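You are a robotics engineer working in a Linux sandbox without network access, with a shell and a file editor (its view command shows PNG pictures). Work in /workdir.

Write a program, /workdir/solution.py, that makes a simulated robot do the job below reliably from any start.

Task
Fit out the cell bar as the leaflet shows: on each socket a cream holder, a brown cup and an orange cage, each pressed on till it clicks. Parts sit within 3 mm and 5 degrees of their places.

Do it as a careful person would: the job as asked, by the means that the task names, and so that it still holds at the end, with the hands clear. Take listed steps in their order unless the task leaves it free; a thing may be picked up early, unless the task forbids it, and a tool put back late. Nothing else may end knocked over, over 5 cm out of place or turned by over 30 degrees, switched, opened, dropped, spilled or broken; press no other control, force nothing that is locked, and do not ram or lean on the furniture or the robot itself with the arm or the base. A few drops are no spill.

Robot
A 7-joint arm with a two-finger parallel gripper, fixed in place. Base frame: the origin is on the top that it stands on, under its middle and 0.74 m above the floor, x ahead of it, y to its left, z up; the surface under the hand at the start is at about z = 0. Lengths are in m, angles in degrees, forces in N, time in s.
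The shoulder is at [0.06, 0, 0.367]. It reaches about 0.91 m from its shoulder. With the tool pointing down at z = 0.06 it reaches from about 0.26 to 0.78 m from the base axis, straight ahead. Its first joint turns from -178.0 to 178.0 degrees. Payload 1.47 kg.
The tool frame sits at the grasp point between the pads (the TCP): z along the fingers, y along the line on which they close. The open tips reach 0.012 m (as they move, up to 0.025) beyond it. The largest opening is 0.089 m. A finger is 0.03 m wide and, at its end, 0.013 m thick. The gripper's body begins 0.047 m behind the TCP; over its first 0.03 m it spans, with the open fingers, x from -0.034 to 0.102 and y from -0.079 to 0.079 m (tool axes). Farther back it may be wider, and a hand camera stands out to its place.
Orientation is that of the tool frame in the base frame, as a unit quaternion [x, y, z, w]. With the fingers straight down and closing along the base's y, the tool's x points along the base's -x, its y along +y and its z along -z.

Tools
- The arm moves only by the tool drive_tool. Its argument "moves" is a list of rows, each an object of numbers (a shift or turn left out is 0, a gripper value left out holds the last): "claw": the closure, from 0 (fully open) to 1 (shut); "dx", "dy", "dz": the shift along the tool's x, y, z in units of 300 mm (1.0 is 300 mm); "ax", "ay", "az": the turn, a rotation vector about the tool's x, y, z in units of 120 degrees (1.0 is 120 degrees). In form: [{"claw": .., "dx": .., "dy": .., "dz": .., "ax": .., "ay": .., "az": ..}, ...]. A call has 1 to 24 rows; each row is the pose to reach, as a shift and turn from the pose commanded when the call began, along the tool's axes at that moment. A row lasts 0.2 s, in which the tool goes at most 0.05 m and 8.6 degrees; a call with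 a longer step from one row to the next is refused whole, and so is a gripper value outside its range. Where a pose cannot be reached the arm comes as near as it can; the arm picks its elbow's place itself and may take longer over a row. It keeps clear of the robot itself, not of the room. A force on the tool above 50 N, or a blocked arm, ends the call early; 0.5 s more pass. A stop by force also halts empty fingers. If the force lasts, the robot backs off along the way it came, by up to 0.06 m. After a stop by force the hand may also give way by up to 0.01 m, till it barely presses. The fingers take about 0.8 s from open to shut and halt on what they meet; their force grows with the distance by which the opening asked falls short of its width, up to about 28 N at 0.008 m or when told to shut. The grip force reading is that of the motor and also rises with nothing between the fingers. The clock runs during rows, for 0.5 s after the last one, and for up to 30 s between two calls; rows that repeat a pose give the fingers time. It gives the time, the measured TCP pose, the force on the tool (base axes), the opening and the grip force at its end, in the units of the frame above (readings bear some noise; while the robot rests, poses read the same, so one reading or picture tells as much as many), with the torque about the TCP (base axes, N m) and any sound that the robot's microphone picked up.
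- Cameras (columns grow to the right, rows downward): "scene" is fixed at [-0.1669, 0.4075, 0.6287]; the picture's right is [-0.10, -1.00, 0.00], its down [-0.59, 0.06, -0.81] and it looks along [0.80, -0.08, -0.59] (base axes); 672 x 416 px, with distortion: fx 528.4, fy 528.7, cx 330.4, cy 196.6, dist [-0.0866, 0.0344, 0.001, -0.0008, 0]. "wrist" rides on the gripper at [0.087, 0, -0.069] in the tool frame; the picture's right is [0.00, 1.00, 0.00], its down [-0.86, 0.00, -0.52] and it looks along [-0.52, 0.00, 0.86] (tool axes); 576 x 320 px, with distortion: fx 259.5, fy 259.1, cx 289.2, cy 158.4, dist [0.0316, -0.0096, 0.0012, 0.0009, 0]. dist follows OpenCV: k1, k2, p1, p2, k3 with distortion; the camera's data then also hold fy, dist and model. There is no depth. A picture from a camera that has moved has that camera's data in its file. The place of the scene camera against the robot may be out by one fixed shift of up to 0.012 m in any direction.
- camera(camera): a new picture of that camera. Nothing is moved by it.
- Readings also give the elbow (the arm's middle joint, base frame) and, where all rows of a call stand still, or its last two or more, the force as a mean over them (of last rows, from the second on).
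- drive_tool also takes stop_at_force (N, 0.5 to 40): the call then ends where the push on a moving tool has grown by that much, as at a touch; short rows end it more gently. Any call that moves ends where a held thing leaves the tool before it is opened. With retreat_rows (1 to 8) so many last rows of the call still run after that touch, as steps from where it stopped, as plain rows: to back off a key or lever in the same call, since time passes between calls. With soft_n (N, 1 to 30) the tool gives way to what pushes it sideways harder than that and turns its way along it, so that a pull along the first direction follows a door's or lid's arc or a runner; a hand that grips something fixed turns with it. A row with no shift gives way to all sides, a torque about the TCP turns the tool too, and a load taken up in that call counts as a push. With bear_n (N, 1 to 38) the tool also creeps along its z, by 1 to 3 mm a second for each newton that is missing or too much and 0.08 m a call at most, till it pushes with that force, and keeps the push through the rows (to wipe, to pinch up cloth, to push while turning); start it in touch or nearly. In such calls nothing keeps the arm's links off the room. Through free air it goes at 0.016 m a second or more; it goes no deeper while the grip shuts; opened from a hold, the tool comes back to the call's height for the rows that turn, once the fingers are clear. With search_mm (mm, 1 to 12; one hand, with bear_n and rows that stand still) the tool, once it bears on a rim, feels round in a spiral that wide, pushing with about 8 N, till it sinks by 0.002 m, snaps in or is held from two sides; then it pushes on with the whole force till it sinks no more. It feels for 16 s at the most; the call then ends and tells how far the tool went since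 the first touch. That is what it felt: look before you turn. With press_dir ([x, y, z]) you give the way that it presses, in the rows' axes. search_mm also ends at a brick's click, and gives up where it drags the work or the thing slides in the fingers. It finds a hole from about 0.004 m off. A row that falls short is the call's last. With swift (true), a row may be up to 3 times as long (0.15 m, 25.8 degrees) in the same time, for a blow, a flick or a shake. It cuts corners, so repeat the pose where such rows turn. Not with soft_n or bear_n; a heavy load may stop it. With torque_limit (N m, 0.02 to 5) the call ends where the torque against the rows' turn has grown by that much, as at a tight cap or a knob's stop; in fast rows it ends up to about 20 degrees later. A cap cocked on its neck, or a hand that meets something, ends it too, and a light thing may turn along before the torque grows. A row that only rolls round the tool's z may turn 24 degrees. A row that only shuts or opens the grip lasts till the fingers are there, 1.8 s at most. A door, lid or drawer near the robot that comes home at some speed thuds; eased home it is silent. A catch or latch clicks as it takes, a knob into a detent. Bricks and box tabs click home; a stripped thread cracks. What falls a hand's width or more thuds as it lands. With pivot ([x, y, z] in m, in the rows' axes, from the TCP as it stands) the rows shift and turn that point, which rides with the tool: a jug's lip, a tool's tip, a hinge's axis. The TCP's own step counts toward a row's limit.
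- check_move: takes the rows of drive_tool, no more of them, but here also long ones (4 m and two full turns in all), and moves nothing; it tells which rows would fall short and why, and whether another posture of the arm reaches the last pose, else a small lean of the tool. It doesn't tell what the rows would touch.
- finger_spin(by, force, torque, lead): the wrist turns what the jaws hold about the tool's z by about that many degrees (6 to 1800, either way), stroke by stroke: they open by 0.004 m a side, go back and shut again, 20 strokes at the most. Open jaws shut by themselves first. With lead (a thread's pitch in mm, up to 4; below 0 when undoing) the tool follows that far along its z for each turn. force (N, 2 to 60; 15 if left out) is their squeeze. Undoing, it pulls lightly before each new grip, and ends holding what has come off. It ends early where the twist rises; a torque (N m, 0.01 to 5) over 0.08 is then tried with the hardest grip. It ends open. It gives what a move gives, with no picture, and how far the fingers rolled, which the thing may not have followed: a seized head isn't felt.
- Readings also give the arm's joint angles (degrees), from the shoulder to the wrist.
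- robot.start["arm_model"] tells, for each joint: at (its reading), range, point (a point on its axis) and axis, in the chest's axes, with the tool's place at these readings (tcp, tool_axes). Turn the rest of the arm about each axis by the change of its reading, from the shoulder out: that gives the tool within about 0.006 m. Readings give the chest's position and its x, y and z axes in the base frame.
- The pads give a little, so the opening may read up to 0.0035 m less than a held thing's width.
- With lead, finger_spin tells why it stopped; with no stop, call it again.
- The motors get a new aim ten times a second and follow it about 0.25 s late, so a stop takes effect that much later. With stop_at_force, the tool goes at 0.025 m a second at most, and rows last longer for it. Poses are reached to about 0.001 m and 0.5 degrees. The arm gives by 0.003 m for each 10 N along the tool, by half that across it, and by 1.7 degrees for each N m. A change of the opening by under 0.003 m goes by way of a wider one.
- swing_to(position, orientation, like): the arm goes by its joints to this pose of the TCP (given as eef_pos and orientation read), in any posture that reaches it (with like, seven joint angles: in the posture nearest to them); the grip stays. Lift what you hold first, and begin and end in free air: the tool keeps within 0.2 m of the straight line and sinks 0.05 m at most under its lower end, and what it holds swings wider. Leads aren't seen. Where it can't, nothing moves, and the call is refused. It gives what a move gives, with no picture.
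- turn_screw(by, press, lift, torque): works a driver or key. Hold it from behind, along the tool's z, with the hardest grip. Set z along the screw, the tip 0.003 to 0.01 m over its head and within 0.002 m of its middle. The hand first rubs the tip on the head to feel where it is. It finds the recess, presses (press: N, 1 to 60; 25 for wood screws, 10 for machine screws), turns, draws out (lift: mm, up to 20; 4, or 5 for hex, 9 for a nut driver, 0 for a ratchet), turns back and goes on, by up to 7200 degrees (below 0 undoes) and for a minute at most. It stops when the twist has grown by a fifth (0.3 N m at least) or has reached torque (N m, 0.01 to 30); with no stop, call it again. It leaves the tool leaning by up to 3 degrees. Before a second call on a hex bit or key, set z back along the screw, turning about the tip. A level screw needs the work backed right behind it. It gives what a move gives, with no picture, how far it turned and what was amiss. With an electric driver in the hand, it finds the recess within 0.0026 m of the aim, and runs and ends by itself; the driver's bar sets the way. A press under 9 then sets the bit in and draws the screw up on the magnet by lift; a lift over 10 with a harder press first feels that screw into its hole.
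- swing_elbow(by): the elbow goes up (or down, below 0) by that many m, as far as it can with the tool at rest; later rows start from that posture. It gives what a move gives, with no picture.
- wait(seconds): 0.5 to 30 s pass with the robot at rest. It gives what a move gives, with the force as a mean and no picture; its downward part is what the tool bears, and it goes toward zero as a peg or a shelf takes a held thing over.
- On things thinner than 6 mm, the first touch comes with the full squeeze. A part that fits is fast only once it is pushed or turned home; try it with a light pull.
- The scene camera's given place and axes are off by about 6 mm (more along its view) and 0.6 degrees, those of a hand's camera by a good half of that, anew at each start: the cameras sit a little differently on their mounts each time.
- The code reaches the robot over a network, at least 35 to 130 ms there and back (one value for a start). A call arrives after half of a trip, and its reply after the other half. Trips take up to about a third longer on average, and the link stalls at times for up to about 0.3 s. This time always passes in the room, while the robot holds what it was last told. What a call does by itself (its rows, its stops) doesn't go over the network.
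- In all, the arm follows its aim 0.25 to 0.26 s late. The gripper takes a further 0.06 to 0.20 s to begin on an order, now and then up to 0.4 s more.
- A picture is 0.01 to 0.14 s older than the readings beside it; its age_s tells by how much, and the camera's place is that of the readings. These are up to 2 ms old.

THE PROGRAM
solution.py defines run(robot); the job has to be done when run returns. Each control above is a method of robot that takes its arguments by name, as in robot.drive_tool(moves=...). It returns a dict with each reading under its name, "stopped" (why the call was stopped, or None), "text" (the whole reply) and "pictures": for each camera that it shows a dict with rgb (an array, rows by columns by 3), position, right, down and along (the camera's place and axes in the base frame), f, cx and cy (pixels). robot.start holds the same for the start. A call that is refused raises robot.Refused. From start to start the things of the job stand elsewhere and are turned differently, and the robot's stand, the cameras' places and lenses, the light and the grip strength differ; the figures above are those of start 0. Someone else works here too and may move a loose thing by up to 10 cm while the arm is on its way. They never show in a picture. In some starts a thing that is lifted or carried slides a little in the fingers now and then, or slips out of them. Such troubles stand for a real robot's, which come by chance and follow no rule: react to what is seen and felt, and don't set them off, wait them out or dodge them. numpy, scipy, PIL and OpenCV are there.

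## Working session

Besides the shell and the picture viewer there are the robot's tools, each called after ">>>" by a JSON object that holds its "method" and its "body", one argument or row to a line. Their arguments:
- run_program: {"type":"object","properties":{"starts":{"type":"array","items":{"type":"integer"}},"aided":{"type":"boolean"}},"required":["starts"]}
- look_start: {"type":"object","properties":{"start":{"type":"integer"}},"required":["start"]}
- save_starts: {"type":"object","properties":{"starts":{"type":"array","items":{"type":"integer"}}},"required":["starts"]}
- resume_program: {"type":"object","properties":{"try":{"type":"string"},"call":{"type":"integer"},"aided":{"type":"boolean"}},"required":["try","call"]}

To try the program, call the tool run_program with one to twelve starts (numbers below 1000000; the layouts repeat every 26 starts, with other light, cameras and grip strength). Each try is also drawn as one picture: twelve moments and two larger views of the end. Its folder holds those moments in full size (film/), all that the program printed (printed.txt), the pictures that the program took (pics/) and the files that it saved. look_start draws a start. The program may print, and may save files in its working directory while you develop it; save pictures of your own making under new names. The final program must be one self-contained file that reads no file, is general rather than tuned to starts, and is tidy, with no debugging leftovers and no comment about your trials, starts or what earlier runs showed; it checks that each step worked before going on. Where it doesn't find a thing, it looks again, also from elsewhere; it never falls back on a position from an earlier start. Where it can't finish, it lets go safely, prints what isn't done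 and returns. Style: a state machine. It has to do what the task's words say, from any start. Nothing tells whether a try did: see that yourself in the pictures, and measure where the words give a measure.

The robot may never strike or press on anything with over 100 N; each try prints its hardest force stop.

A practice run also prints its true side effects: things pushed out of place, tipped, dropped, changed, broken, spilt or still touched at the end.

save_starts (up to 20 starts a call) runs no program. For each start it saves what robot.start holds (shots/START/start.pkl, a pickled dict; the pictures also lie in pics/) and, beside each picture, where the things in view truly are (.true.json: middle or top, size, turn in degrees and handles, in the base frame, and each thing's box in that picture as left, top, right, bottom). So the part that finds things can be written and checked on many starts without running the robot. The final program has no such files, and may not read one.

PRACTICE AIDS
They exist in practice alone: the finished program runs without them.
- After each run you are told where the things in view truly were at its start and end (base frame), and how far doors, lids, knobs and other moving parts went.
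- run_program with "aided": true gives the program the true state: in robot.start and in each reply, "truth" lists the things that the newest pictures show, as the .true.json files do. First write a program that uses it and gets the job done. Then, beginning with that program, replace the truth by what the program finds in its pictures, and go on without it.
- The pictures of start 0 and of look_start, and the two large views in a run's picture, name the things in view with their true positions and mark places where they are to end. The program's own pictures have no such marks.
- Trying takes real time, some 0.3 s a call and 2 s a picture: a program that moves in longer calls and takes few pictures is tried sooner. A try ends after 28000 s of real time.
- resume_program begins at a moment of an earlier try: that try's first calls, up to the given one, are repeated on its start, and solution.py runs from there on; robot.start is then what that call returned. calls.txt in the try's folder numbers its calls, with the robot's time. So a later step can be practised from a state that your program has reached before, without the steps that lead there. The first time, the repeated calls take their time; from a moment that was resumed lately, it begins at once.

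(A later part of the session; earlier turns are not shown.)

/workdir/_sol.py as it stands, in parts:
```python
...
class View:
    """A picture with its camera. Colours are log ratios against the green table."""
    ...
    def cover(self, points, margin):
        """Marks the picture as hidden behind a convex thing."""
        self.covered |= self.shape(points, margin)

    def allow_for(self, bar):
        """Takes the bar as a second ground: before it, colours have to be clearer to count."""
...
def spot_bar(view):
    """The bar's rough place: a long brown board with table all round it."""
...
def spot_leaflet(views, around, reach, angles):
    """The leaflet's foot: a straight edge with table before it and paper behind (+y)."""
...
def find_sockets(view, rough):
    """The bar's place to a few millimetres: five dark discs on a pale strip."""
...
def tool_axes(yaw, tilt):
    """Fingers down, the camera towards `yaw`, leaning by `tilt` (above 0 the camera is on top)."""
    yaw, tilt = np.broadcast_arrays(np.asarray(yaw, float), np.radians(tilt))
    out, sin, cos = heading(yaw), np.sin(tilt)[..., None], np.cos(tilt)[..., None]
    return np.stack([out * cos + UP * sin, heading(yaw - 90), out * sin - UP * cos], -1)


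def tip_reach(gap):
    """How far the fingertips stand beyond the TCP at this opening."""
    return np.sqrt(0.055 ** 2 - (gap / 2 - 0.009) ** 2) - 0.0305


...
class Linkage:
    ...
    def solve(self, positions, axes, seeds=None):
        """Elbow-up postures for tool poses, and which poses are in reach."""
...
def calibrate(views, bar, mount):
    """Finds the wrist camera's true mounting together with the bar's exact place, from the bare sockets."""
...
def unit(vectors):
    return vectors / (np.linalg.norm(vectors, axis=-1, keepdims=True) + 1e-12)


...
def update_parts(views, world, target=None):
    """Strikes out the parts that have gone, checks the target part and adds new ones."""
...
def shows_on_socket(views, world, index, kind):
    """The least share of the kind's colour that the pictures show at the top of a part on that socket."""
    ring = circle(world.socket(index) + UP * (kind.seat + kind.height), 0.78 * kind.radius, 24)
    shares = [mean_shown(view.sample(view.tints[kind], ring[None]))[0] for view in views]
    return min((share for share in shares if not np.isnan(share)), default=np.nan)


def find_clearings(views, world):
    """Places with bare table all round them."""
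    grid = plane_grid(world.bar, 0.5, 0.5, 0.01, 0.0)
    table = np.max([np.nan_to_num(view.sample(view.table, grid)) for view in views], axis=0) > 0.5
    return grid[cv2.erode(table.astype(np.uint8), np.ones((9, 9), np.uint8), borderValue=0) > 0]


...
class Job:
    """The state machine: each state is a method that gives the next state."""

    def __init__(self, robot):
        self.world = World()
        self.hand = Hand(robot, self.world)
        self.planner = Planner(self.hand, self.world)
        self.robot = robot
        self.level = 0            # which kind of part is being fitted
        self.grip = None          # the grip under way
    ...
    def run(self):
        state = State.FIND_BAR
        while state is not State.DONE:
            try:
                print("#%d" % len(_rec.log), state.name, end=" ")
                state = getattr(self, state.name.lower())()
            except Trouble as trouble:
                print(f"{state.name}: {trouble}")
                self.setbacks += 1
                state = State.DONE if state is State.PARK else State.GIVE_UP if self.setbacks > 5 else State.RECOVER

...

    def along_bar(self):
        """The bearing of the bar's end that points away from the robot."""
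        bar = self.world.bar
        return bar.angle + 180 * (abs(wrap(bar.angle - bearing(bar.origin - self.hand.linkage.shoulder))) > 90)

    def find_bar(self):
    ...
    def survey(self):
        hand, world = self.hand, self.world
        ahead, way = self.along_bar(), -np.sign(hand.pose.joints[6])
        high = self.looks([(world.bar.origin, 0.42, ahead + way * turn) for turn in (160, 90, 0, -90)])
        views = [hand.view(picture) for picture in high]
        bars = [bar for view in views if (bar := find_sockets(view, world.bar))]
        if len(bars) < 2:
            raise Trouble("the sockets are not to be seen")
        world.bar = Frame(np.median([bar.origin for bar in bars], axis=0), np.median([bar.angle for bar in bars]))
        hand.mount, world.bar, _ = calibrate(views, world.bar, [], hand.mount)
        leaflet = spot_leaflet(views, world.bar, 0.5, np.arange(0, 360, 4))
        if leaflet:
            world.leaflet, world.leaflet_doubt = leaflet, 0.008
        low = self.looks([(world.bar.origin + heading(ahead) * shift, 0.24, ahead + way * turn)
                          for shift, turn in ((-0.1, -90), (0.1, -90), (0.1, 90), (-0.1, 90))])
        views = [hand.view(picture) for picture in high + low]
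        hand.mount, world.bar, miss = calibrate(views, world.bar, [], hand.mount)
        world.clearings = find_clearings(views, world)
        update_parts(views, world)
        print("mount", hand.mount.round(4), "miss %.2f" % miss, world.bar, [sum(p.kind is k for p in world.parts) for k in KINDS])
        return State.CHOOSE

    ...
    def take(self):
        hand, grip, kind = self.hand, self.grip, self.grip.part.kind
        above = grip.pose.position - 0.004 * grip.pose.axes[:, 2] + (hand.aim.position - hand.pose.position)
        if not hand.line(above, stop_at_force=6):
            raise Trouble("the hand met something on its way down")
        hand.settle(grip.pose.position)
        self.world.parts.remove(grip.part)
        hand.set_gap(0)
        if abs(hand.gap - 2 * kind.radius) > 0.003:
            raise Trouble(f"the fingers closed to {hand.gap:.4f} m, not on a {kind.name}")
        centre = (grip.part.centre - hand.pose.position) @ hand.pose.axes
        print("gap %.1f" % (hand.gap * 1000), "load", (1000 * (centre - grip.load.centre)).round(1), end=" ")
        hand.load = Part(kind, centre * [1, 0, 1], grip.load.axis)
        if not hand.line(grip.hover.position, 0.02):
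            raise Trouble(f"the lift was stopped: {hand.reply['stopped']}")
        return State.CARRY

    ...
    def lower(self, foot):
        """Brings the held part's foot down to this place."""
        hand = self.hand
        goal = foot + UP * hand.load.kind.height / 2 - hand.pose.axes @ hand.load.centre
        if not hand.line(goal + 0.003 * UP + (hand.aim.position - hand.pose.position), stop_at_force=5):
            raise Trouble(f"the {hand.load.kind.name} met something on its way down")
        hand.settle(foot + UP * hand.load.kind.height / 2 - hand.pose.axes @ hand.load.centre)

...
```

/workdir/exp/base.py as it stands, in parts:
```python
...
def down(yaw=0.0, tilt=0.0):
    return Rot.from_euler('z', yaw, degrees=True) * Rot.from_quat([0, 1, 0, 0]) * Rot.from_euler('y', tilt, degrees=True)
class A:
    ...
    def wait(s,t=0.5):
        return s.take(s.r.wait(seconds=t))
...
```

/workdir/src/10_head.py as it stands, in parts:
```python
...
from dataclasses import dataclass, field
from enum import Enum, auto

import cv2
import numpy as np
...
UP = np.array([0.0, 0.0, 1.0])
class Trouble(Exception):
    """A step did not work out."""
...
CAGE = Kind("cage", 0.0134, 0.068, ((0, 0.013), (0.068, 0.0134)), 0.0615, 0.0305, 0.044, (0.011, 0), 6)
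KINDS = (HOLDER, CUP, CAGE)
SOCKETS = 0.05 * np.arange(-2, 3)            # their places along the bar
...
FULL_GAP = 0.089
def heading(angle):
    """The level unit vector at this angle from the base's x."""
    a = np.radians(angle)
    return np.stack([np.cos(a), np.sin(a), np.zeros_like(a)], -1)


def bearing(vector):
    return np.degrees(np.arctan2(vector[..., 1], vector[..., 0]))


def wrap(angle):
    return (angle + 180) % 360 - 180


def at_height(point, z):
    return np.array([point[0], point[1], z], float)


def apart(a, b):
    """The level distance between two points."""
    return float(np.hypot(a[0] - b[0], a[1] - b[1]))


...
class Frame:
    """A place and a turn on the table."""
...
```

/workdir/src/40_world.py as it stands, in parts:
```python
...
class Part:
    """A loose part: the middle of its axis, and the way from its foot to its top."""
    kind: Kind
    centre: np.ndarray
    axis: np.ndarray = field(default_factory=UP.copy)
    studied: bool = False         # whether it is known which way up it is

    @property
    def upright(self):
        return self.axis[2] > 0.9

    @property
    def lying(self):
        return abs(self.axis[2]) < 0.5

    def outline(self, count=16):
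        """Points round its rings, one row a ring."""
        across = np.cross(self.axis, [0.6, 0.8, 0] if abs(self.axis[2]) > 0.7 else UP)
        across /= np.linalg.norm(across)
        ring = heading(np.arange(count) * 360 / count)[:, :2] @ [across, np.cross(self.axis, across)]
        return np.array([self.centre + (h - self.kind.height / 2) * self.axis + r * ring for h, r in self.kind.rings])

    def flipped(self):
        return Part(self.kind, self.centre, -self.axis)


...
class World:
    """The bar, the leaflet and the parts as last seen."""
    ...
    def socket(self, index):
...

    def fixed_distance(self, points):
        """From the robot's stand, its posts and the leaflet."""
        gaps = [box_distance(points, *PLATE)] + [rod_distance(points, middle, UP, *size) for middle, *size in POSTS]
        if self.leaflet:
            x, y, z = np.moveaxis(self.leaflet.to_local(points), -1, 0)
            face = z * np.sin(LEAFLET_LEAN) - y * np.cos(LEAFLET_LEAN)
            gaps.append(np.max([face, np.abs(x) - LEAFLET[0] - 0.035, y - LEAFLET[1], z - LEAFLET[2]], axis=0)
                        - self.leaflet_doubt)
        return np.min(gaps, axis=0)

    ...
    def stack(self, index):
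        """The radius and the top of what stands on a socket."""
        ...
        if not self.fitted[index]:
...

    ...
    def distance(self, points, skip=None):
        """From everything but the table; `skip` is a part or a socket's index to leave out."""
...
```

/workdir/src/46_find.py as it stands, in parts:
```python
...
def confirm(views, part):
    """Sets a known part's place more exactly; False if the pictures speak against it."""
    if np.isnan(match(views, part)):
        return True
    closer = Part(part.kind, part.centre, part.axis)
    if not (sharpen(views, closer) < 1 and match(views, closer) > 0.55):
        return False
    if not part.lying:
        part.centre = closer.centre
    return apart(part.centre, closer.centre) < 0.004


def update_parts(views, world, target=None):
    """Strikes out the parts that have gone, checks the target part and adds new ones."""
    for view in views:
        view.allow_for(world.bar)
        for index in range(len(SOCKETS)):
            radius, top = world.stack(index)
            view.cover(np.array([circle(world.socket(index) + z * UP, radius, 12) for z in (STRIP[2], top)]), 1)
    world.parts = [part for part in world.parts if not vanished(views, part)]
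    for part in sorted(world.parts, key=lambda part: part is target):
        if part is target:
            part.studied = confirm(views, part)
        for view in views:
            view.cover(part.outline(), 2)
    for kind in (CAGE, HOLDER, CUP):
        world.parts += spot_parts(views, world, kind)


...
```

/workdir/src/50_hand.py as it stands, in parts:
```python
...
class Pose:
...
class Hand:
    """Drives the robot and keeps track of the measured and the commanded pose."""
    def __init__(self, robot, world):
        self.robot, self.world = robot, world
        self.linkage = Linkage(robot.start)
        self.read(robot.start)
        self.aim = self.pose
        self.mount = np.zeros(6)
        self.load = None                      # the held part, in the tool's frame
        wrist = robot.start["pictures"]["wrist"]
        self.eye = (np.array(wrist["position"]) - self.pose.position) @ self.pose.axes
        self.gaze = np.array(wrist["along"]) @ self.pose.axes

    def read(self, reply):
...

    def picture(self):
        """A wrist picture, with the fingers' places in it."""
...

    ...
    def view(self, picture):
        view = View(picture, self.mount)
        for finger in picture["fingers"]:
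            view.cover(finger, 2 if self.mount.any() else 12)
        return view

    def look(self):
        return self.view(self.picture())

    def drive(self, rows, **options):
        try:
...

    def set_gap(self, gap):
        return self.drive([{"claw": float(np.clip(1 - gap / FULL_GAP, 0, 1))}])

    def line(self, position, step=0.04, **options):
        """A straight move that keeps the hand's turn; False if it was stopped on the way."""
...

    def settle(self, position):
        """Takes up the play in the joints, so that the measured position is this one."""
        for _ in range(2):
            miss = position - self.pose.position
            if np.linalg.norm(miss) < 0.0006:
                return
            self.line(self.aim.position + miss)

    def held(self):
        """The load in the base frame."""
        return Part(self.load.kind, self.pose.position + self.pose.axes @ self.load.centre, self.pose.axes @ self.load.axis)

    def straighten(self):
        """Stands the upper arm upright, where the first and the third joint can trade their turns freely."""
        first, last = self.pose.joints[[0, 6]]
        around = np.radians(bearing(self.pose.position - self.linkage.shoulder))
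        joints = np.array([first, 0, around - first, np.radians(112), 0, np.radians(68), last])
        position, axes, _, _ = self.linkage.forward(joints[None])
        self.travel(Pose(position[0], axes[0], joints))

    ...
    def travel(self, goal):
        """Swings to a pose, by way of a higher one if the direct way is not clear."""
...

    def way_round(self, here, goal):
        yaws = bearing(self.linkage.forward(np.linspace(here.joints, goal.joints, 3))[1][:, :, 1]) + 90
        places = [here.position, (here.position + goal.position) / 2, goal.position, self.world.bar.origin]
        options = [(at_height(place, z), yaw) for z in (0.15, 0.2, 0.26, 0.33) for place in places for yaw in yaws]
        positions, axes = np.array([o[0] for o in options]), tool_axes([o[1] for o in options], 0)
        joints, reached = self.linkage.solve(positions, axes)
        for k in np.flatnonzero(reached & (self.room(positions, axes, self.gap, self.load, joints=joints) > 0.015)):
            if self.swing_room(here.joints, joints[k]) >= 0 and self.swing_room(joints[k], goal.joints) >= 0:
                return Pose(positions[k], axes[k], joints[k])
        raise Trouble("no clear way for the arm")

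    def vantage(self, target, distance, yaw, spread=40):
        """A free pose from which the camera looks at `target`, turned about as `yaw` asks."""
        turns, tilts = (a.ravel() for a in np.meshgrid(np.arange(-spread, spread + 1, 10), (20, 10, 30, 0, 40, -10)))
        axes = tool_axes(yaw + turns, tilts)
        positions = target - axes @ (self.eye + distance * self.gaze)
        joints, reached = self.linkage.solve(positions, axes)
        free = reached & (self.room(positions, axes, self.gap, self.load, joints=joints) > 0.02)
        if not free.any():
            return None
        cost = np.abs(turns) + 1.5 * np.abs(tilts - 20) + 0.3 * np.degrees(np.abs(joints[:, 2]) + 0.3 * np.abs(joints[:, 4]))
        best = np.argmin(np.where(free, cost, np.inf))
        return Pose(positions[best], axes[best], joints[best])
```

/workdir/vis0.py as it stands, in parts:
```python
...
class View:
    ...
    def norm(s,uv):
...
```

```bash
cd /workdir; cat > src/60_plan.py <<'E'


# ---------------------------------------------------------------- planning errands

YAWS = np.arange(0, 360, 10.0)
PLAY = 0.0065             # between an open finger and the part
LEAST_ROOM = 0.0025
HALF_FINGER = 0.0155
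STEEPEST = 66             # the most that the hand can lean at the table
OVERHANG = -0.011         # held at this crossing, a part reaches the table before the leaning fingers do
# The hand's tilt, where the part crosses the fingertips' edge, and a cost for gripping so.
STYLES = ((0, 0, 0), (0, 0.005, 0.8), (0, -0.005, 0.8), (10, -0.004, 2), (-10, 0.004, 2), (0, 0.009, 2.5), (0, -0.009, 2.5),
          (10, -0.009, 3), (-10, 0.009, 3), (0, 0.013, 4), (0, -0.013, 4), (20, -0.009, 4), (-20, 0.009, 4),
          (30, -0.009, 6), (-30, 0.009, 6), (40, -0.009, 8), (-40, 0.009, 8), (50, -0.009, 10))


@dataclass
class Errand:
    """How a part is taken, and where it goes."""
    part: Part
    load: Part            # the part as it will lie in the hand
    pose: Pose
    hover: Pose
    cost: float
    tilt: float           # the hand's tilt as it lets go
    index: int = None     # the part's socket; None if it is put down on the table


def width(load):
    return load.kind.height if abs(load.axis[1]) > 0.7 else 2 * load.kind.radius


def open_gap(load):
    return width(load) + 2 * PLAY


def held_as(kind, axis, tilt, crossing, clear):
    """How a part lies in a hand at yaw 0 whose fingertips end `clear` over the floor; None if they would miss it."""
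    axes = tool_axes(0, tilt)
    up, load = UP @ axes, Part(kind, np.zeros(3), axis @ axes)
    middle, highest = (kind.radius, kind.radius - 0.002) if abs(axis[2]) < 0.5 else (kind.height / 2, kind.height - 0.005)
    edge = clear + HALF_FINGER * abs(up[0]) + crossing * up[0]
    load.centre = np.array([crossing, 0, tip_reach(width(load))]) + up * (middle - edge)
    return load if edge <= highest else None


def to_lowest(load, axes):
    """From the TCP to the point under the load's middle that is level with its lowest point."""
    return at_height(axes @ load.centre, np.min(load.outline() @ axes[2]))


def strain(joints):
    """A cost for postures near the joints' ends or with the elbow turned out."""
    angles = np.abs(np.degrees(joints))
    return angles[:, 2] / 30 + angles[:, 4] / 150 + np.maximum(angles[:, [3, 6]] - [168, 130], 0) @ [1 / 5, 1 / 30]


def scarce(room):
    """A cost that grows as the room left for the hand runs out."""
    return np.maximum(0.010 - room, 0) ** 2 * 1e5


def cheapest(errands):
    return min(filter(None, errands), key=lambda errand: errand.cost, default=None)


class Planner:
    def __init__(self, hand, world):
        self.hand, self.world = hand, world

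    def carry_height(self):
        """A height for a carried part's lowest point that clears all parts."""
        return max([self.world.stack(k)[1] for k in range(len(SOCKETS))] + [CAGE.height]) + 0.016

    def lane(self, ends, starts, axes, gap, skip):
        """Straight runs of the open hand: the postures at their starts and ends, and their cost."""
        linkage = self.hand.linkage
        end_joints, reached = linkage.solve(ends, axes)
        start_joints, also = linkage.solve(starts, axes, end_joints)
        room = np.where(reached & also & (np.abs(start_joints - end_joints).max(axis=1) < 0.7), np.inf, -1.0)
        for share in (0, 0.12, 0.25, 0.45, 0.7, 1):
            live = room > LEAST_ROOM
            if live.any():
                joints = (end_joints + share * (start_joints - end_joints))[live]
                places = (ends + share * (starts - ends))[live]
                room[live] = np.minimum(room[live], self.hand.room(places, axes[live], gap, None, skip, joints))
        turn = np.degrees(np.abs(start_joints[:, 6] - self.hand.pose.joints[6]))
        cost = scarce(room) + np.maximum(strain(start_joints), strain(end_joints)) + turn / 200
        return start_joints, end_joints, np.where(room > LEAST_ROOM, cost, np.inf)

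    def sight(self, part, eyes):
        """How far the lines of sight to a part's top pass from other things."""
        top = at_height(part.centre, part.outline()[..., 2].max())
        shares = np.linspace(0.06, 1, 24)[:, None]
        return self.world.distance(top + shares * (eyes[:, None] - top), part).min(axis=1)

    def take(self, part, load, axes, extra, tilt, index=None):
        """The errand with the best free one of these turns of the hand, or None."""
        ends = part.centre - axes @ load.centre
        starts = ends - axes[:, :, 2] * np.minimum(self.carry_height() / -axes[:, 2:, 2], 0.12)
        start_joints, end_joints, cost = self.lane(ends, starts, axes, open_gap(load), part)
        cost += extra + 4 * (self.sight(part, starts + axes @ self.hand.eye) < 0.006)
        k = np.argmin(cost)
        pose, hover = Pose(ends[k], axes[k], end_joints[k]), Pose(starts[k], axes[k], start_joints[k])
        return Errand(part, load, pose, hover, cost[k], tilt, index) if np.isfinite(cost[k]) else None

    def landing(self, load, tilt, place, index=None):
        """The best free pose from which the load can go straight down onto a place, and its cost; or None."""
        axes = tool_axes(YAWS, tilt)
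        ends = place - np.array([to_lowest(load, turn) for turn in axes])
        starts = ends + UP * (self.carry_height() - place[2])
        joints, _, cost = self.lane(ends, starts, axes, open_gap(load), index)
        k = np.argmin(cost)
        return (Pose(starts[k], axes[k], joints[k]), cost[k]) if np.isfinite(cost[k]) else None

    def fitting(self, parts, index):
        """The best errand that takes one of these upright parts to the socket."""
        best = None
        for tilt, crossing, extra in STYLES if parts else ():
            if best and best.cost < extra + 1:
                break
            kind = parts[0].kind
            load = held_as(kind, UP, tilt, crossing, kind.grip)
            landing = load and self.landing(load, tilt, self.world.socket(index) + UP * kind.seat, index)
            if landing:
                best = cheapest([best] + [self.take(part, load, tool_axes(YAWS, tilt), extra + landing[1], tilt, index)
                                          for part in parts])
        return best

    def tipping(self, part):
        """The errand that turns a part by a quarter: from its head onto its side, or from there onto its foot."""
        kind = part.kind
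        if part.lying:
            tilt = min(STEEPEST + kind.sway - 90, 0)
            load, yaws = held_as(kind, heading(0), tilt, OVERHANG, 0.0015), bearing(part.axis[None])
        else:
            tilt, yaws = 0, YAWS
            load = held_as(kind, -UP, tilt, OVERHANG, kind.height - 0.011)
        return self.take(part, load, tool_axes(yaws, tilt), 0, STEEPEST)

    def shifting(self, part):
        """The best errand that just moves a part to a clear place."""
        if part.lying:
            ways = [(heading(turn), bearing(part.axis[None]) - turn, 0.0015) for turn in (0, 90, 180, 270)]
        else:
            ways = [(part.axis, YAWS, CAGE.grip if part.kind is CAGE else 0.0035)]
        return cheapest(self.take(part, load, tool_axes(yaws, tilt), extra, tilt)
                        for axis, yaws, clear in ways for tilt, crossing, extra in STYLES
                        if (load := held_as(part.kind, axis, tilt, crossing, clear)))

    def freeing(self, parts):
        """An errand that brings one of these parts nearer to being fitted, if need be by moving a neighbour."""
        neighbours = [q for q in self.world.parts if q.studied and q not in parts]
        neighbours.sort(key=lambda q: min(apart(q.centre, part.centre) for part in parts))
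        tips = (self.tipping(part) for part in parts if not part.upright)
        return next(filter(None, chain(tips, map(self.shifting, parts + neighbours[:2]))), None)

    def clearing(self, load, tilt, near):
        """A roomy place in easy reach to put the load down, and the pose over it."""
        spots = self.world.clearings
        room = self.world.distance(spots + 0.008 * UP)
        reach = np.hypot(*(spots - self.hand.linkage.shoulder)[:, :2].T)
        cost = np.linalg.norm(spots - at_height(near, 0), axis=1) + 3 * np.maximum(np.abs(reach - 0.45) - 0.1, 0)
        cost += 6 * np.maximum(0.07 - room, 0)
        for k in [k for k in np.argsort(cost) if room[k] > 0.03][:600:15]:
            landing = self.landing(load, tilt, spots[k])
            if landing and landing[1] < 4:
                return spots[k], landing[0]
        raise Trouble(f"there is no place to put the {load.kind.name} down")
E
cat > src/70_job.py <<'E'


# ---------------------------------------------------------------- the job

class State(Enum):
    FIND_BAR = auto()     # get the bar's rough place
    SURVEY = auto()       # measure the bar, the camera's mounting and the parts
    CHOOSE = auto()       # decide what comes next
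    SEARCH = auto()       # look over the table for a missing part
    STUDY = auto()        # look at a part from all sides
    APPROACH = auto()     # go over the part and check that it is there
    TAKE = auto()
    CARRY = auto()
    PRESS = auto()        # press the part on till it clicks
    PUT_DOWN = auto()     # stand the part on the table instead
    LET_GO = auto()
    INSPECT = auto()      # check what the sockets carry
    PUSH_HOME = auto()    # press on a part that sits loosely on its socket
    RECOVER = auto()
    PARK = auto()
    DONE = auto()


MOST_ROUNDS = 110         # choices in all; a job without trouble takes 19
MOST_SETBACKS = 12


class Job:
    """The state machine: each state is a method that gives the next state."""

    def __init__(self, robot):
        self.robot = robot
        self.world = World()
        self.hand = Hand(robot, self.world)
        self.planner = Planner(self.hand, self.world)
        self.surveyed = False
        self.level = 0            # which kind of part is being fitted
        self.errand = None
        self.place = None         # where the held part is to go
        self.way_out = None       # the free position from which the hand came down
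        self.suspect = None       # the part to study
        self.loose = None         # the socket whose part has to be pushed home
        self.lookouts = []        # the places not yet searched
        self.rounds = 0
        self.setbacks = 0

    def run(self):
        state = State.FIND_BAR
        while state is not State.DONE:
            try:
                state = getattr(self, state.name.lower())()
            except Trouble as trouble:
                print(f"{state.name}: {trouble}")
                self.setbacks += 1
                state = State.DONE if state is State.PARK else State.RECOVER if self.setbacks < MOST_SETBACKS + 3 else State.PARK
        self.report()

    def report(self):
        missing = [f"{kind.name} {index + 1}" for index, count in enumerate(self.world.fitted) for kind in KINDS[count:]]
        print("Not done: " + ", ".join(missing) if missing else "All five holders, cups and cages are on.")

    # ------------------------------------------------------------ looking

    def pictures(self, wishes):
        """Pictures from those of the vantages (target, distance, yaw, tilt) that the arm can get to."""
        pictures = []
        for pose in filter(None, (self.hand.vantage(*wish) for wish in wishes)):
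            self.hand.travel(pose)
            self.hand.set_gap(FULL_GAP)
            pictures.append(self.hand.picture())
        return pictures

    def views(self, wishes):
        views = [self.hand.view(picture) for picture in self.pictures(wishes)]
        if not views:
            raise Trouble("the arm cannot get to where it has to look")
        return views

    def round_trip(self, start, turns):
        """Yaws at these turns from `start`, in the order that is the shortest for the wrist."""
        outward = bearing(self.hand.pose.position - self.hand.linkage.shoulder)
        return sorted((start + turn for turn in turns), key=lambda yaw: self.hand.pose.joints[6] * wrap(yaw - outward + 180))

    def plan_search(self):
        """Spreads lookouts over the table, the nearest to the bar first."""
        spots, self.lookouts = self.world.clearings, []
        for spot in sorted(spots, key=lambda spot: apart(spot, self.world.bar.origin)):
            if all(apart(spot, other) > 0.17 for other in self.lookouts) and np.hypot(*spot[:2]) < 0.85:
                self.lookouts.append(spot)

    def find_bar(self):
        hand, world = self.hand, self.world
        hand.rise(0.34)
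        if self.setbacks % 6:
            outward = (0, 50, -50, 100, -100)[self.setbacks % 6 - 1]
            view = self.views([(0.45 * heading(outward), 0.5, outward, 20)])[0]
        else:
            view = View(self.robot.camera(camera="scene")["pictures"]["scene"])
        world.bar = spot_bar(view)
        if not world.bar:
            raise Trouble("the bar is not to be seen")
        world.leaflet = spot_leaflet([view], world.bar, 0.5, np.arange(0, 360, 4)) or world.leaflet
        hand.straighten()
        return State.SURVEY

    def survey(self):
        hand, world = self.hand, self.world
        ahead, way = world.along_bar(), -np.sign(hand.pose.joints[6])
        high = self.pictures([(world.bar.origin, 0.42, ahead + way * turn, 20) for turn in (160, 90, 0, -90)])
        views = [hand.view(picture) for picture in high]
        bars = [bar for view in views if (bar := find_sockets(view, world.bar))]
        if len(bars) < 2:
            raise Trouble("the sockets are not to be seen")
        rough = Frame(np.median([bar.origin for bar in bars], axis=0), np.median([bar.angle for bar in bars]))
        hand.mount, world.bar = calibrate(views, rough, hand.mount)
        leaflet = spot_leaflet(views, world.bar, 0.5, np.arange(0, 360, 4))
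        if leaflet:
            world.leaflet, world.leaflet_doubt = leaflet, 0.008
        low = self.pictures([(world.bar.origin + heading(ahead) * shift, 0.24, ahead + way * turn, 20)
                             for shift, turn in ((-0.1, -90), (0.1, -90), (0.1, 90), (-0.1, 90))])
        views = [hand.view(picture) for picture in high + low]
        hand.mount, world.bar = calibrate(views, world.bar, hand.mount)
        world.clearings = find_clearings(views, world)
        update_parts(views, world)
        for part in world.parts:
            part.studied = part.upright
        self.surveyed = True
        self.plan_search()
        return State.CHOOSE

    def search(self):
        target = self.lookouts.pop(0)
        outward = bearing(target - self.hand.linkage.shoulder)
        pictures = self.pictures([(target, 0.28, outward + turn, 20) for turn in (-45, 45)])
        if pictures:
            update_parts([self.hand.view(picture) for picture in pictures], self.world)
        return State.CHOOSE

    def study(self):
        world, place = self.world, self.suspect.centre
        outward = bearing(place - self.hand.linkage.shoulder)
        try:
            views = self.views([(place, 0.2, yaw, -10) for yaw in self.round_trip(outward, (-135, -45, 45, 135))])
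        finally:
            world.parts = [p for p in world.parts if p.studied or apart(p.centre, place) > 0.04]
        update_parts(views, world)
        for part in world.parts:
            part.studied |= apart(part.centre, place) < 0.04
        return State.CHOOSE

    def inspect(self):
        world, kind = self.world, KINDS[self.level]
        views = self.views([(world.bar.origin + 0.05 * UP, 0.26, yaw, 20) for yaw in self.round_trip(world.along_bar(), (-90, 90))])
        for view in views:
            view.allow_for(world.bar)
        shares = [shows_on_socket(views, world, index, kind) for index in range(len(SOCKETS))]
        update_parts(views, world)
        for index, share in enumerate(shares):
            if world.fitted[index] > self.level and share < 0.15:
                world.fitted[index] = self.level
                raise Trouble(f"{kind.name} {index + 1} is not on its socket")
            if world.fitted[index] == self.level and share > 0.5:
                self.loose = index
                return State.PUSH_HOME
        if min(world.fitted) > self.level:
            self.level += 1
            self.plan_search()
        return State.CHOOSE

    # ------------------------------------------------------------ working

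    def choose(self):
        world = self.world
        self.rounds += 1
        if self.level == len(KINDS) or self.rounds > MOST_ROUNDS or self.setbacks >= MOST_SETBACKS:
            return State.PARK
        if not self.surveyed:
            return State.FIND_BAR
        kind = KINDS[self.level]
        bare = [index for index, count in enumerate(world.fitted) if count == self.level]
        parts = [part for part in world.parts if part.kind is kind]
        if not bare:
            return State.INSPECT
        self.suspect = next((part for part in parts if not part.studied), None)
        if self.suspect and sum(part.studied for part in parts) < len(bare):
            return State.STUDY
        if len(parts) < len(bare) and self.lookouts:
            return State.SEARCH
        parts = [part for part in parts if part.studied]
        if not parts:
            print(f"No {kind.name} is to be found.")
            return State.PARK
        index = min(bare, key=lambda k: apart(world.socket(k), self.hand.linkage.shoulder))
        self.errand = self.planner.fitting([part for part in parts if part.upright], index) or self.planner.freeing(parts)
        if not self.errand:
            for part in parts:
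                part.studied = False
            raise Trouble(f"there is no way to take a {kind.name}")
        return State.APPROACH

    def approach(self):
        hand, errand = self.hand, self.errand
        hand.set_gap(min(hand.gap, open_gap(errand.load)))
        hand.travel(errand.hover)
        hand.set_gap(open_gap(errand.load))
        update_parts([hand.view(hand.picture())], self.world, errand.part)
        if errand.part not in self.world.parts or not errand.part.studied:
            return State.CHOOSE
        self.errand = self.planner.take(errand.part, errand.load, errand.pose.axes[None], 0, errand.tilt, errand.index)
        return State.TAKE if self.errand else State.CHOOSE

    def take(self):
        hand, errand = self.hand, self.errand
        part, load = errand.part, errand.load
        part.studied, self.way_out = False, errand.hover.position
        if not hand.reach(errand.pose.position, errand.pose.axes[:, 2]):
            raise Trouble("the hand met something on its way down")
        hand.set_gap(0)
        if abs(hand.gap - width(load)) > 0.0017:
            closed = hand.gap
            hand.set_gap(open_gap(load))
            raise Trouble(f"the fingers closed to {1000 * closed:.1f} mm, which does not fit the {part.kind.name}")
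        self.world.parts.remove(part)
        hand.hold(Part(part.kind, ((part.centre - hand.pose.position) @ hand.pose.axes) * [1, 0, 1], load.axis))
        self.leave()
        return State.CARRY

    def leave(self):
        """Goes back to the free position from which the hand came down."""
        if self.way_out is not None and not self.hand.line(self.way_out, 0.02):
            raise Trouble(f"the way up was stopped: {self.hand.reply['stopped']}")
        self.way_out = None

    def carry(self):
        hand, errand, load = self.hand, self.errand, self.hand.load
        hand.check_hold()
        if errand.index is None:
            self.place, above = self.planner.clearing(load, errand.tilt, hand.pose.position)
        else:
            self.place = self.world.socket(errand.index) + UP * load.kind.seat
            landing = self.planner.landing(load, errand.tilt, self.place, errand.index)
            if not landing:
                raise Trouble("the way to the socket is not free")
            above = landing[0]
        hand.travel(above)
        hand.check_hold()
        self.way_out = above.position
        return State.PUT_DOWN if errand.index is None else State.PRESS

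    def press(self):
        hand, kind = self.hand, self.hand.load.kind
        ready = at_height(self.place, kind.meets + 0.008) - to_lowest(hand.load, hand.pose.axes)
        for spiral in (4, 9):
            if not hand.reach(ready, -UP) and hand.pose.position[2] > ready[2] + 0.012:
                raise Trouble(f"the {kind.name} was stopped on its way down: {hand.reply['stopped']}")
            hand.check_hold()
            if hand.bear(search_mm=spiral):
                self.world.fitted[self.errand.index] += 1
                return State.LET_GO
            hand.line(at_height(hand.aim.position, ready[2] + 0.012), 0.005)
        raise Trouble(f"the {kind.name} did not click")

    def put_down(self):
        hand = self.hand
        rest = self.place - to_lowest(hand.load, hand.pose.axes)
        if hand.reach(rest + 0.008 * UP, -UP):
            hand.line(hand.aim.position - 0.018 * UP, 0.001, stop_at_force=2)
        self.world.parts.append(hand.held())
        return State.LET_GO

    def let_go(self):
        hand = self.hand
        hand.set_gap(open_gap(hand.load))
        hand.load = None
        self.leave()
        return State.CHOOSE

    def push_home(self):
        hand, world, kind = self.hand, self.world, KINDS[self.level]
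        top = world.socket(self.loose) + UP * (kind.seat + kind.height)
        tips = Part(kind, UP * (tip_reach(0) - kind.height / 2), -UP)
        landing = self.planner.landing(tips, 0, top, self.loose)
        if not landing:
            raise Trouble("the way to the socket is not free")
        hand.set_gap(0)
        above = Pose(landing[0].position, landing[0].axes, landing[0].joints)
        hand.travel(above)
        self.way_out = above.position
        clicked = hand.bear() or abs(hand.pose.position[2] - tip_reach(0) - top[2]) < 0.0015
        self.leave()
        if not clicked:
            raise Trouble(f"{kind.name} {self.loose + 1} does not go home")
        world.fitted[self.loose] += 1
        return State.CHOOSE

    def recover(self):
        hand = self.hand
        hand.wait(2)
        self.leave()
        if not self.surveyed:
            return State.CHOOSE
        self.plan_search()
        if hand.load and hand.gap > 0.002:
            hand.hold(hand.load)
            self.errand.index = None
            return State.CARRY
        lost, hand.load = hand.load, None
        return State.INSPECT if lost else State.CHOOSE

    def park(self):
        hand = self.hand
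        if hand.load:
            hand.line(at_height(hand.aim.position, 0.02), stop_at_force=2)
            hand.set_gap(open_gap(hand.load))
        hand.rise(0.25)
        return State.DONE


def run(robot):
    Job(robot).run()
E
python - <<'E'
p='/workdir/src/10_head.py'; s=open(p).read()
s=s.replace("from enum import Enum, auto\n","from enum import Enum, auto\nfrom itertools import chain\n")
open(p,'w').write(s)
p='/workdir/src/40_world.py'; s=open(p).read()
s=s.replace('''    def fixed_distance(self, points):''','''    def along_bar(self):
        """The bearing of the bar's end that points away from the robot."""
        return self.bar.angle + 180 * (abs(wrap(self.bar.angle - bearing(self.bar.origin))) > 90)

    def fixed_distance(self, points):''')
open(p,'w').write(s)
p='/workdir/src/50_hand.py'; s=open(p).read()
s=s.replace('''        self.load = None                      # the held part, in the tool's frame
''','''        self.load = None                      # the held part, in the tool's frame
        self.hold_gap = 0.0
''')
s=s.replace('''    def look(self):
        return self.view(self.picture())

''','')
s=s.replace('''    def set_gap(self, gap):
        return self.drive([{"claw": float(np.clip(1 - gap / FULL_GAP, 0, 1))}])
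''','''    def wait(self, seconds):
        self.read(self.robot.wait(seconds=seconds))

    def set_gap(self, gap):
        if abs(gap - self.gap) > 0.002:
            self.drive([{"claw": float(np.clip(1 - gap / FULL_GAP, 0, 1))}])

    def hold(self, load):
        self.load, self.hold_gap = load, self.gap

    def check_hold(self):
        if abs(self.gap - self.hold_gap) > 0.002:
            raise Trouble(f"the {self.load.kind.name} has slipped: the fingers are {1000 * self.gap:.1f} mm apart")
''')
a=s.index('    def settle(self, position):'); b=s.index('    def held(self):')
s=s[:a]+'''    def rise(self, z):
        if self.pose.position[2] < z - 0.01:
            self.line(at_height(self.aim.position, z))

    def reach(self, position, way):
        """Comes gently along `way` to just this position, taking up the joints' play; False if it touched something."""
        if not self.line(position - 0.004 * way + self.aim.position - self.pose.position, stop_at_force=6):
            return False
        for _ in range(2):
            miss = position - self.pose.position
            if np.linalg.norm(miss) > 0.0006 and not self.line(self.aim.position + miss):
                return False
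        return True

    def bear(self, **options):
        """Presses straight down; True if something clicked."""
        reply = self.drive([{}] * 24, bear_n=10, press_dir=(-UP @ self.pose.axes).tolist(), **options)
        self.aim = Pose(self.pose.position, self.aim.axes)
        return "snap" in str(reply.get("heard"))

'''+s[b:]
s=s.replace('''        first, last = self.pose.joints[[0, 6]]
''','''        first, third, last = self.pose.joints[[0, 2, 6]]
        if abs(np.degrees(third)) < 20:
            return
''')
s=s.replace("places = [here.position, (here.position + goal.position) / 2, goal.position, self.world.bar.origin]","places = [here.position, (here.position + goal.position) / 2, goal.position, 0.45 * unit(goal.position * [1, 1, 0])]")
a=s.index('    def vantage(')
s=s[:a]+'''    def vantage(self, target, distance, yaw, tilt):
        """A free pose from which the camera looks at `target`, turned and tilted about as asked; or None."""
        turns, tilts = (a.ravel() for a in np.meshgrid(np.arange(-40, 41, 10), np.arange(-10, 41, 10)))
        axes = tool_axes(yaw + turns, tilts)
        positions = target - axes @ (self.eye + distance * self.gaze)
        joints, reached = self.linkage.solve(positions, axes)
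        free = reached & (self.room(positions, axes, FULL_GAP, joints=joints) > 0.02)
        cost = np.abs(turns) + 1.5 * np.abs(tilts - tilt) + 0.3 * np.degrees(np.abs(joints[:, 2]) + 0.3 * np.abs(joints[:, 4]))
        best = np.argmin(np.where(free, cost, np.inf))
        return Pose(positions[best], axes[best], joints[best]) if free[best] else None
'''
open(p,'w').write(s)
E
python -c "
from lib import *
L=load('011_start1')
for i,(n,k,r) in enumerate(L[:48]):
    if 'joint angles' in r and n!='camera': print(i,n,r['eef_pos'],r['joint angles'], round(float(bearing(Rotation.from_quat(r['orientation']).as_matrix()[:,0])),0))
" | head -24; python - <<'E'
from lib import *
import glob
G={}
for d in sorted(glob.glob('runs/01[01]_*'))+['runs/009_start5']:
    if not os.path.exists(d+'/log.pkl'): continue
    L=load(d)
    g=[r['finger_gap'] for n,k,r in L if n=='drive_tool' and k['moves'][0].get('claw')==1]
    print(d,np.array(g)*1000)
E
```

```text
0 start [0.4628, -0.0184, 0.2852] [87.0, 58.5, -107.9, 130.0, 55.0, 82.3, 134.3] -180.0
1 drive_tool [0.4631, -0.019, 0.3405] [87.0, 56.7, -114.2, 124.2, 49.7, 88.6, 135.9] -180.0
2 swing_to [0.5348, -0.0226, 0.3572] [84.0, 1.6, -87.3, 111.8, 1.7, 68.2, 134.4] -139.0
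3 swing_to [0.4423, 0.2771, 0.3169] [32.9, 17.1, 0.8, 95.0, 4.3, 87.5, -167.5] -160.0
5 swing_to [0.4649, 0.2606, 0.3165] [42.1, 12.7, -2.4, 102.3, -14.8, 78.6, 134.5] -90.0
7 swing_to [0.4885, 0.2857, 0.3169] [36.0, -0.8, 1.4, 125.0, -18.6, 41.2, 49.9] 0.0
9 swing_to [0.465, 0.3087, 0.3168] [31.5, 1.3, -0.2, 121.1, 22.7, 49.4, -72.1] 90.0
11 swing_to [0.3893, 0.2638, 0.1402] [31.4, 8.7, 5.4, 145.1, 48.5, 20.5, -98.4] 90.0
13 swing_to [0.5897, 0.2644, 0.1397] [21.8, 33.8, 0.2, 105.4, 31.6, 37.3, -92.9] 90.0
15 swing_to [0.591, 0.2857, 0.14] [34.3, 47.4, -0.2, 78.2, -17.9, 67.1, 132.9] -90.0
17 swing_to [0.3899, 0.2853, 0.1404] [46.3, 21.5, 0.5, 121.4, -17.5, 53.5, 149.2] -90.0
19 drive_tool [0.3906, 0.2856, 0.1403] [46.2, 21.6, 0.6, 121.2, -17.4, 53.6, 149.1] -90.0
20 swing_to [0.6262, 0.2032, 0.1128] [20.1, 41.3, -0.3, 94.7, 0.3, 44.2, 129.8] -110.0
22 drive_tool [0.6234, 0.2037, 0.0319] [19.5, 50.8, 0.4, 93.5, -0.7, 35.7, 130.5] -110.0
23 drive_tool [0.6262, 0.2028, 0.0292] [19.4, 51.6, 0.4, 92.6, -0.6, 35.8, 130.3] -110.0
24 drive_tool [0.626, 0.2027, 0.0289] [19.4, 51.6, 0.4, 92.6, -0.6, 35.8, 130.3] -110.0
25 drive_tool [0.6259, 0.2028, 0.0283] [19.4, 51.6, 0.4, 92.7, -0.6, 35.7, 130.3] -110.0
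26 drive_tool [0.6252, 0.2028, 0.1123] [19.9, 41.1, -0.1, 95.2, 0.0, 43.7, 129.9] -110.0
27 swing_to [0.3906, 0.2752, 0.1127] [36.8, 16.6, 2.8, 137.2, -2.1, 26.3, 51.2] -10.0
29 drive_tool [0.3914, 0.2739, 0.0791] [39.3, 22.3, 0.2, 136.9, -0.6, 20.9, 50.0] -10.0
30 drive_tool [0.3906, 0.2749, 0.0741] [39.5, 23.2, 0.2, 136.7, -0.6, 20.2, 50.2] -10.0
31 drive_tool [0.3901, 0.2748, 0.0636] [39.6, 24.9, 0.2, 136.7, -0.7, 18.2, 50.4] -10.0
32 drive_tool [0.3901, 0.2748, 0.0646] [39.6, 24.7, 0.2, 136.8, -0.7, 18.3, 50.4] -10.0
33 drive_tool [0.389, 0.2739, 0.1132] [39.5, 16.1, 0.3, 138.0, -0.6, 25.7, 50.2] -10.0
runs/010_start0 [18.4 18.8 18.9 18.7 19.  11.9 12.1 11.9 11.5 12.  26.7 26.9 26.7 26.4 26.2]
runs/010_start13 [ 0.  18.9 18.9 18.7 19.  19.  12.  11.9 11.8 11.9 11.8 11.7 26.7 26.9 26.4 26.3 25.9]
runs/010_start16 [18.8 18.8 18.4 18.9 19.1 11.9 11.9 12.2 11.9 11.9 26.8 12.1 26.3 26.8 26.4 26.3 27. ]
runs/010_start2 [18.7 19.1 18.6 18.8 18.8 12.3 12.3 11.6 12.1 12.  26.7 27.  26.7 26.4 26.3]
runs/010_start21 [18.9 18.2 18.8 18.9 18.7 11.9 12.   0.1 11.8 11.8 11.6 12.2 26.3 27.1 26.9 26.  26.5]
runs/010_start7 [18.5 18.8 18.8 18.8 18.6 12.  11.5 12.2 11.9 11.9 12.1 26.1 27.  26.  26.1 25.8]
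runs/011_start1 [18.7  0.2 19.  18.7 18.6 26.2 18.8 11.8 12.1 12.2 11.7 11.9 27.  26.8 27.  26.7 26.7]
runs/011_start10 [18.2 18.8 18.8 18.8 18.8 11.8 12.  11.6 11.9 11.6 25.8 26.7 25.9 26.1 26.3]
runs/011_start3 [18.8 18.8 18.8 18.8 18.9 11.9 12.1 12.2 11.7 11.8 26.2 26.5 26.8 27.1 26.1]
runs/011_start4 [ 0.  18.7 18.8 18.8 18.9 18.8 11.9 12.2 12.2 12.1 12.3 27.  26.7 26.1 26.6 26.6]
runs/011_start6 [18.9 18.9 18.9 18.8 18.6 16.2]
runs/011_start8 [18.6 18.9 18.6 18.6 18.3 11.8 11.8 12.  11.6 11.8 27.  26.8 26.7 26.8 26.7]
runs/011_start9 [18.9 18.9 19.  19.  18.6 11.8 11.9 11.7 12.  11.8 26.4 26.6 26.9 26.  26.4]
runs/009_start5 [18.5  0.  18.7 18.6 19.  18.9 11.6 12.2 11.8 12.  12.2 25.9 26.3 26.1 26.1 26.7]
```

```bash
cd /workdir; python - <<'E'
def sub(p,pairs):
    s=open(p).read()
    for a,b in pairs:
        assert a in s,(p,a)
        s=s.replace(a,b)
    open(p,'w').write(s)
sub('src/40_world.py',[("""    studied: bool = False         # whether it is known which way up it is
""","""    doubtful: bool = True         # it has to be studied before it is taken
    studied: bool = False         # it has been looked at closely from all sides
""")])
sub('src/46_find.py',[("""        if part is target:
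            part.studied = confirm(views, part)
""","""        if part is target and not part.studied:
            part.doubtful = not confirm(views, part)
"""),("""    if not part.lying:
        part.centre = closer.centre
    return apart(part.centre, closer.centre) < 0.004
""","""    part.centre = closer.centre
    return True
""")])
sub('src/60_plan.py',[("if q.studied and q not in parts","if not q.doubtful and q not in parts"),
("starts = ends + UP * (self.carry_height() - place[2])","starts = ends + UP * max(self.carry_height() - place[2], 0.03)")])
sub('src/70_job.py',[
('''    def round_trip(self, start, turns):
        """Yaws at these turns from `start`, in the order that is the shortest for the wrist."""
        outward = bearing(self.hand.pose.position - self.hand.linkage.shoulder)
        return sorted((start + turn for turn in turns), key=lambda yaw: self.hand.pose.joints[6] * wrap(yaw - outward + 180))
''','''    def round_trip(self, target, start, turns):
        """Yaws at these turns from `start`, in the order that is the shortest for the wrist."""
        return sorted(np.add(start, turns), key=lambda yaw: self.hand.pose.joints[6] * wrap(yaw - bearing(target)))
'''),
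('''        ahead, way = world.along_bar(), -np.sign(hand.pose.joints[6])
        high = self.pictures([(world.bar.origin, 0.42, ahead + way * turn, 20) for turn in (160, 90, 0, -90)])
''','''        middle, ahead = world.bar.origin, world.along_bar()
        high = self.pictures([(middle, 0.42, yaw, 20) for yaw in self.round_trip(middle, ahead, (-90, 0, 90, 160))])
'''),
('''        low = self.pictures([(world.bar.origin + heading(ahead) * shift, 0.24, ahead + way * turn, 20)
                             for shift, turn in ((-0.1, -90), (0.1, -90), (0.1, 90), (-0.1, 90))])
''','''        sides = np.repeat(self.round_trip(middle, ahead, (-90, 90)), 2)
        low = self.pictures([(world.bar.origin + heading(ahead) * shift, 0.24, yaw, 20)
                             for shift, yaw in zip((-0.1, 0.1, 0.1, -0.1), sides)])
'''),
("            part.studied = part.upright\n","            part.doubtful = not part.upright\n"),
('''        outward = bearing(target - self.hand.linkage.shoulder)
        pictures = self.pictures([(target, 0.28, outward + turn, 20) for turn in (-45, 45)])
''','''        pictures = self.pictures([(target, 0.28, yaw, 20) for yaw in self.round_trip(target, bearing(target), (-45, 45))])
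'''),
('''        outward = bearing(place - self.hand.linkage.shoulder)
        try:
            views = self.views([(place, 0.2, yaw, -10) for yaw in self.round_trip(outward, (-135, -45, 45, 135))])
        finally:
            world.parts = [p for p in world.parts if p.studied or apart(p.centre, place) > 0.04]
        update_parts(views, world)
        for part in world.parts:
            part.studied |= apart(part.centre, place) < 0.04
''','''        try:
            views = self.views([(place, 0.2, yaw, -10) for yaw in self.round_trip(place, bearing(place), (-135, -45, 45, 135))])
        finally:
            world.parts = [part for part in world.parts if not part.doubtful or apart(part.centre, place) > 0.04]
        update_parts(views, world)
        for part in world.parts:
            if part.doubtful and apart(part.centre, place) < 0.04:
                part.doubtful, part.studied = False, True
'''),
('''        views = self.views([(world.bar.origin + 0.05 * UP, 0.26, yaw, 20) for yaw in self.round_trip(world.along_bar(), (-90, 90))])
        for view in views:
            view.allow_for(world.bar)
        shares = [shows_on_socket(views, world, index, kind) for index in range(len(SOCKETS))]
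        update_parts(views, world)
        for index, share in enumerate(shares):
''','''        middle = world.bar.origin + 0.05 * UP
        views = self.views([(middle, 0.26, yaw, 20) for yaw in self.round_trip(middle, world.along_bar(), (-90, 90))])
        for index in range(len(SOCKETS)):
            share = shows_on_socket(views, world, index, kind)
'''),
('''                return State.PUSH_HOME
        if min''','''                return State.PUSH_HOME
        update_parts(views, world)
        if min'''),
("        views = [self.hand.view(picture) for picture in self.pictures(wishes)]\n","        views = [self.hand.view(picture) for picture in self.pictures(wishes)]\n"),
('''        self.suspect = next((part for part in parts if not part.studied), None)
        if self.suspect and sum(part.studied for part in parts) < len(bare):
            return State.STUDY
        if len(parts) < len(bare) and self.lookouts:
            return State.SEARCH
        parts = [part for part in parts if part.studied]
''','''        self.suspect = next((part for part in parts if part.doubtful), None)
        parts = [part for part in parts if not part.doubtful]
        if len(parts) < len(bare) and (self.suspect or self.lookouts):
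            return State.STUDY if self.suspect else State.SEARCH
'''),
("                part.studied = False\n            raise","                part.doubtful = True\n            raise"),
("or not errand.part.studied:","or errand.part.doubtful:"),
("part.studied, self.way_out = False, errand.hover.position","part.doubtful, self.way_out = True, errand.hover.position"),
('''        top = world.socket(self.loose) + UP * (kind.seat + kind.height)
        tips = Part(kind, UP * (tip_reach(0) - kind.height / 2), -UP)
        landing = self.planner.landing(tips, 0, top, self.loose)
        if not landing:
            raise Trouble("the way to the socket is not free")
        hand.set_gap(0)
        above = Pose(landing[0].position, landing[0].axes, landing[0].joints)
        hand.travel(above)
        self.way_out = above.position
        clicked = hand.bear() or abs(hand.pose.position[2] - tip_reach(0) - top[2]) < 0.0015
''','''        top = world.socket(self.loose) + UP * (kind.meets + kind.height)
        flush = Part(kind, UP * (tip_reach(0) - kind.height / 2), -UP)      # a load that ends where the fingers do
        landing = self.planner.landing(flush, 0, top, self.loose)
        if not landing:
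            raise Trouble("the way to the socket is not free")
        hand.set_gap(0)
        hand.travel(landing[0])
        self.way_out = landing[0].position
        hand.reach(top + UP * (tip_reach(0) + 0.004), -UP)
        clicked = hand.bear() or abs(hand.pose.position[2] - tip_reach(0) - kind.seat - kind.height) < 0.0015
'''),
])
sub('src/46_find.py',[("""    for view in views:
        view.allow_for(world.bar)
        for index""","""    for view in views:
        for index""")])
sub('src/50_hand.py',[("""            view.cover(finger, 2 if self.mount.any() else 12)
""","""            view.cover(finger, 2 if self.mount.any() else 12)
        if self.world.bar:
            view.allow_for(self.world.bar)
""")])
E
grep -n "allow_for\|behind_bar" src/*.py
```

```text
src/20_view.py:52:    def allow_for(self, bar):
src/20_view.py:68:    def behind_bar(self, points):
src/20_view.py:108:        return np.where(self.behind_bar(points), np.nan, self.pick(image, self.project(points)))
src/45_edges.py:38:    seen = ~np.isnan(fall).any(axis=1) & ~view.behind_bar(points)
src/50_hand.py:48:            view.allow_for(self.world.bar)
```

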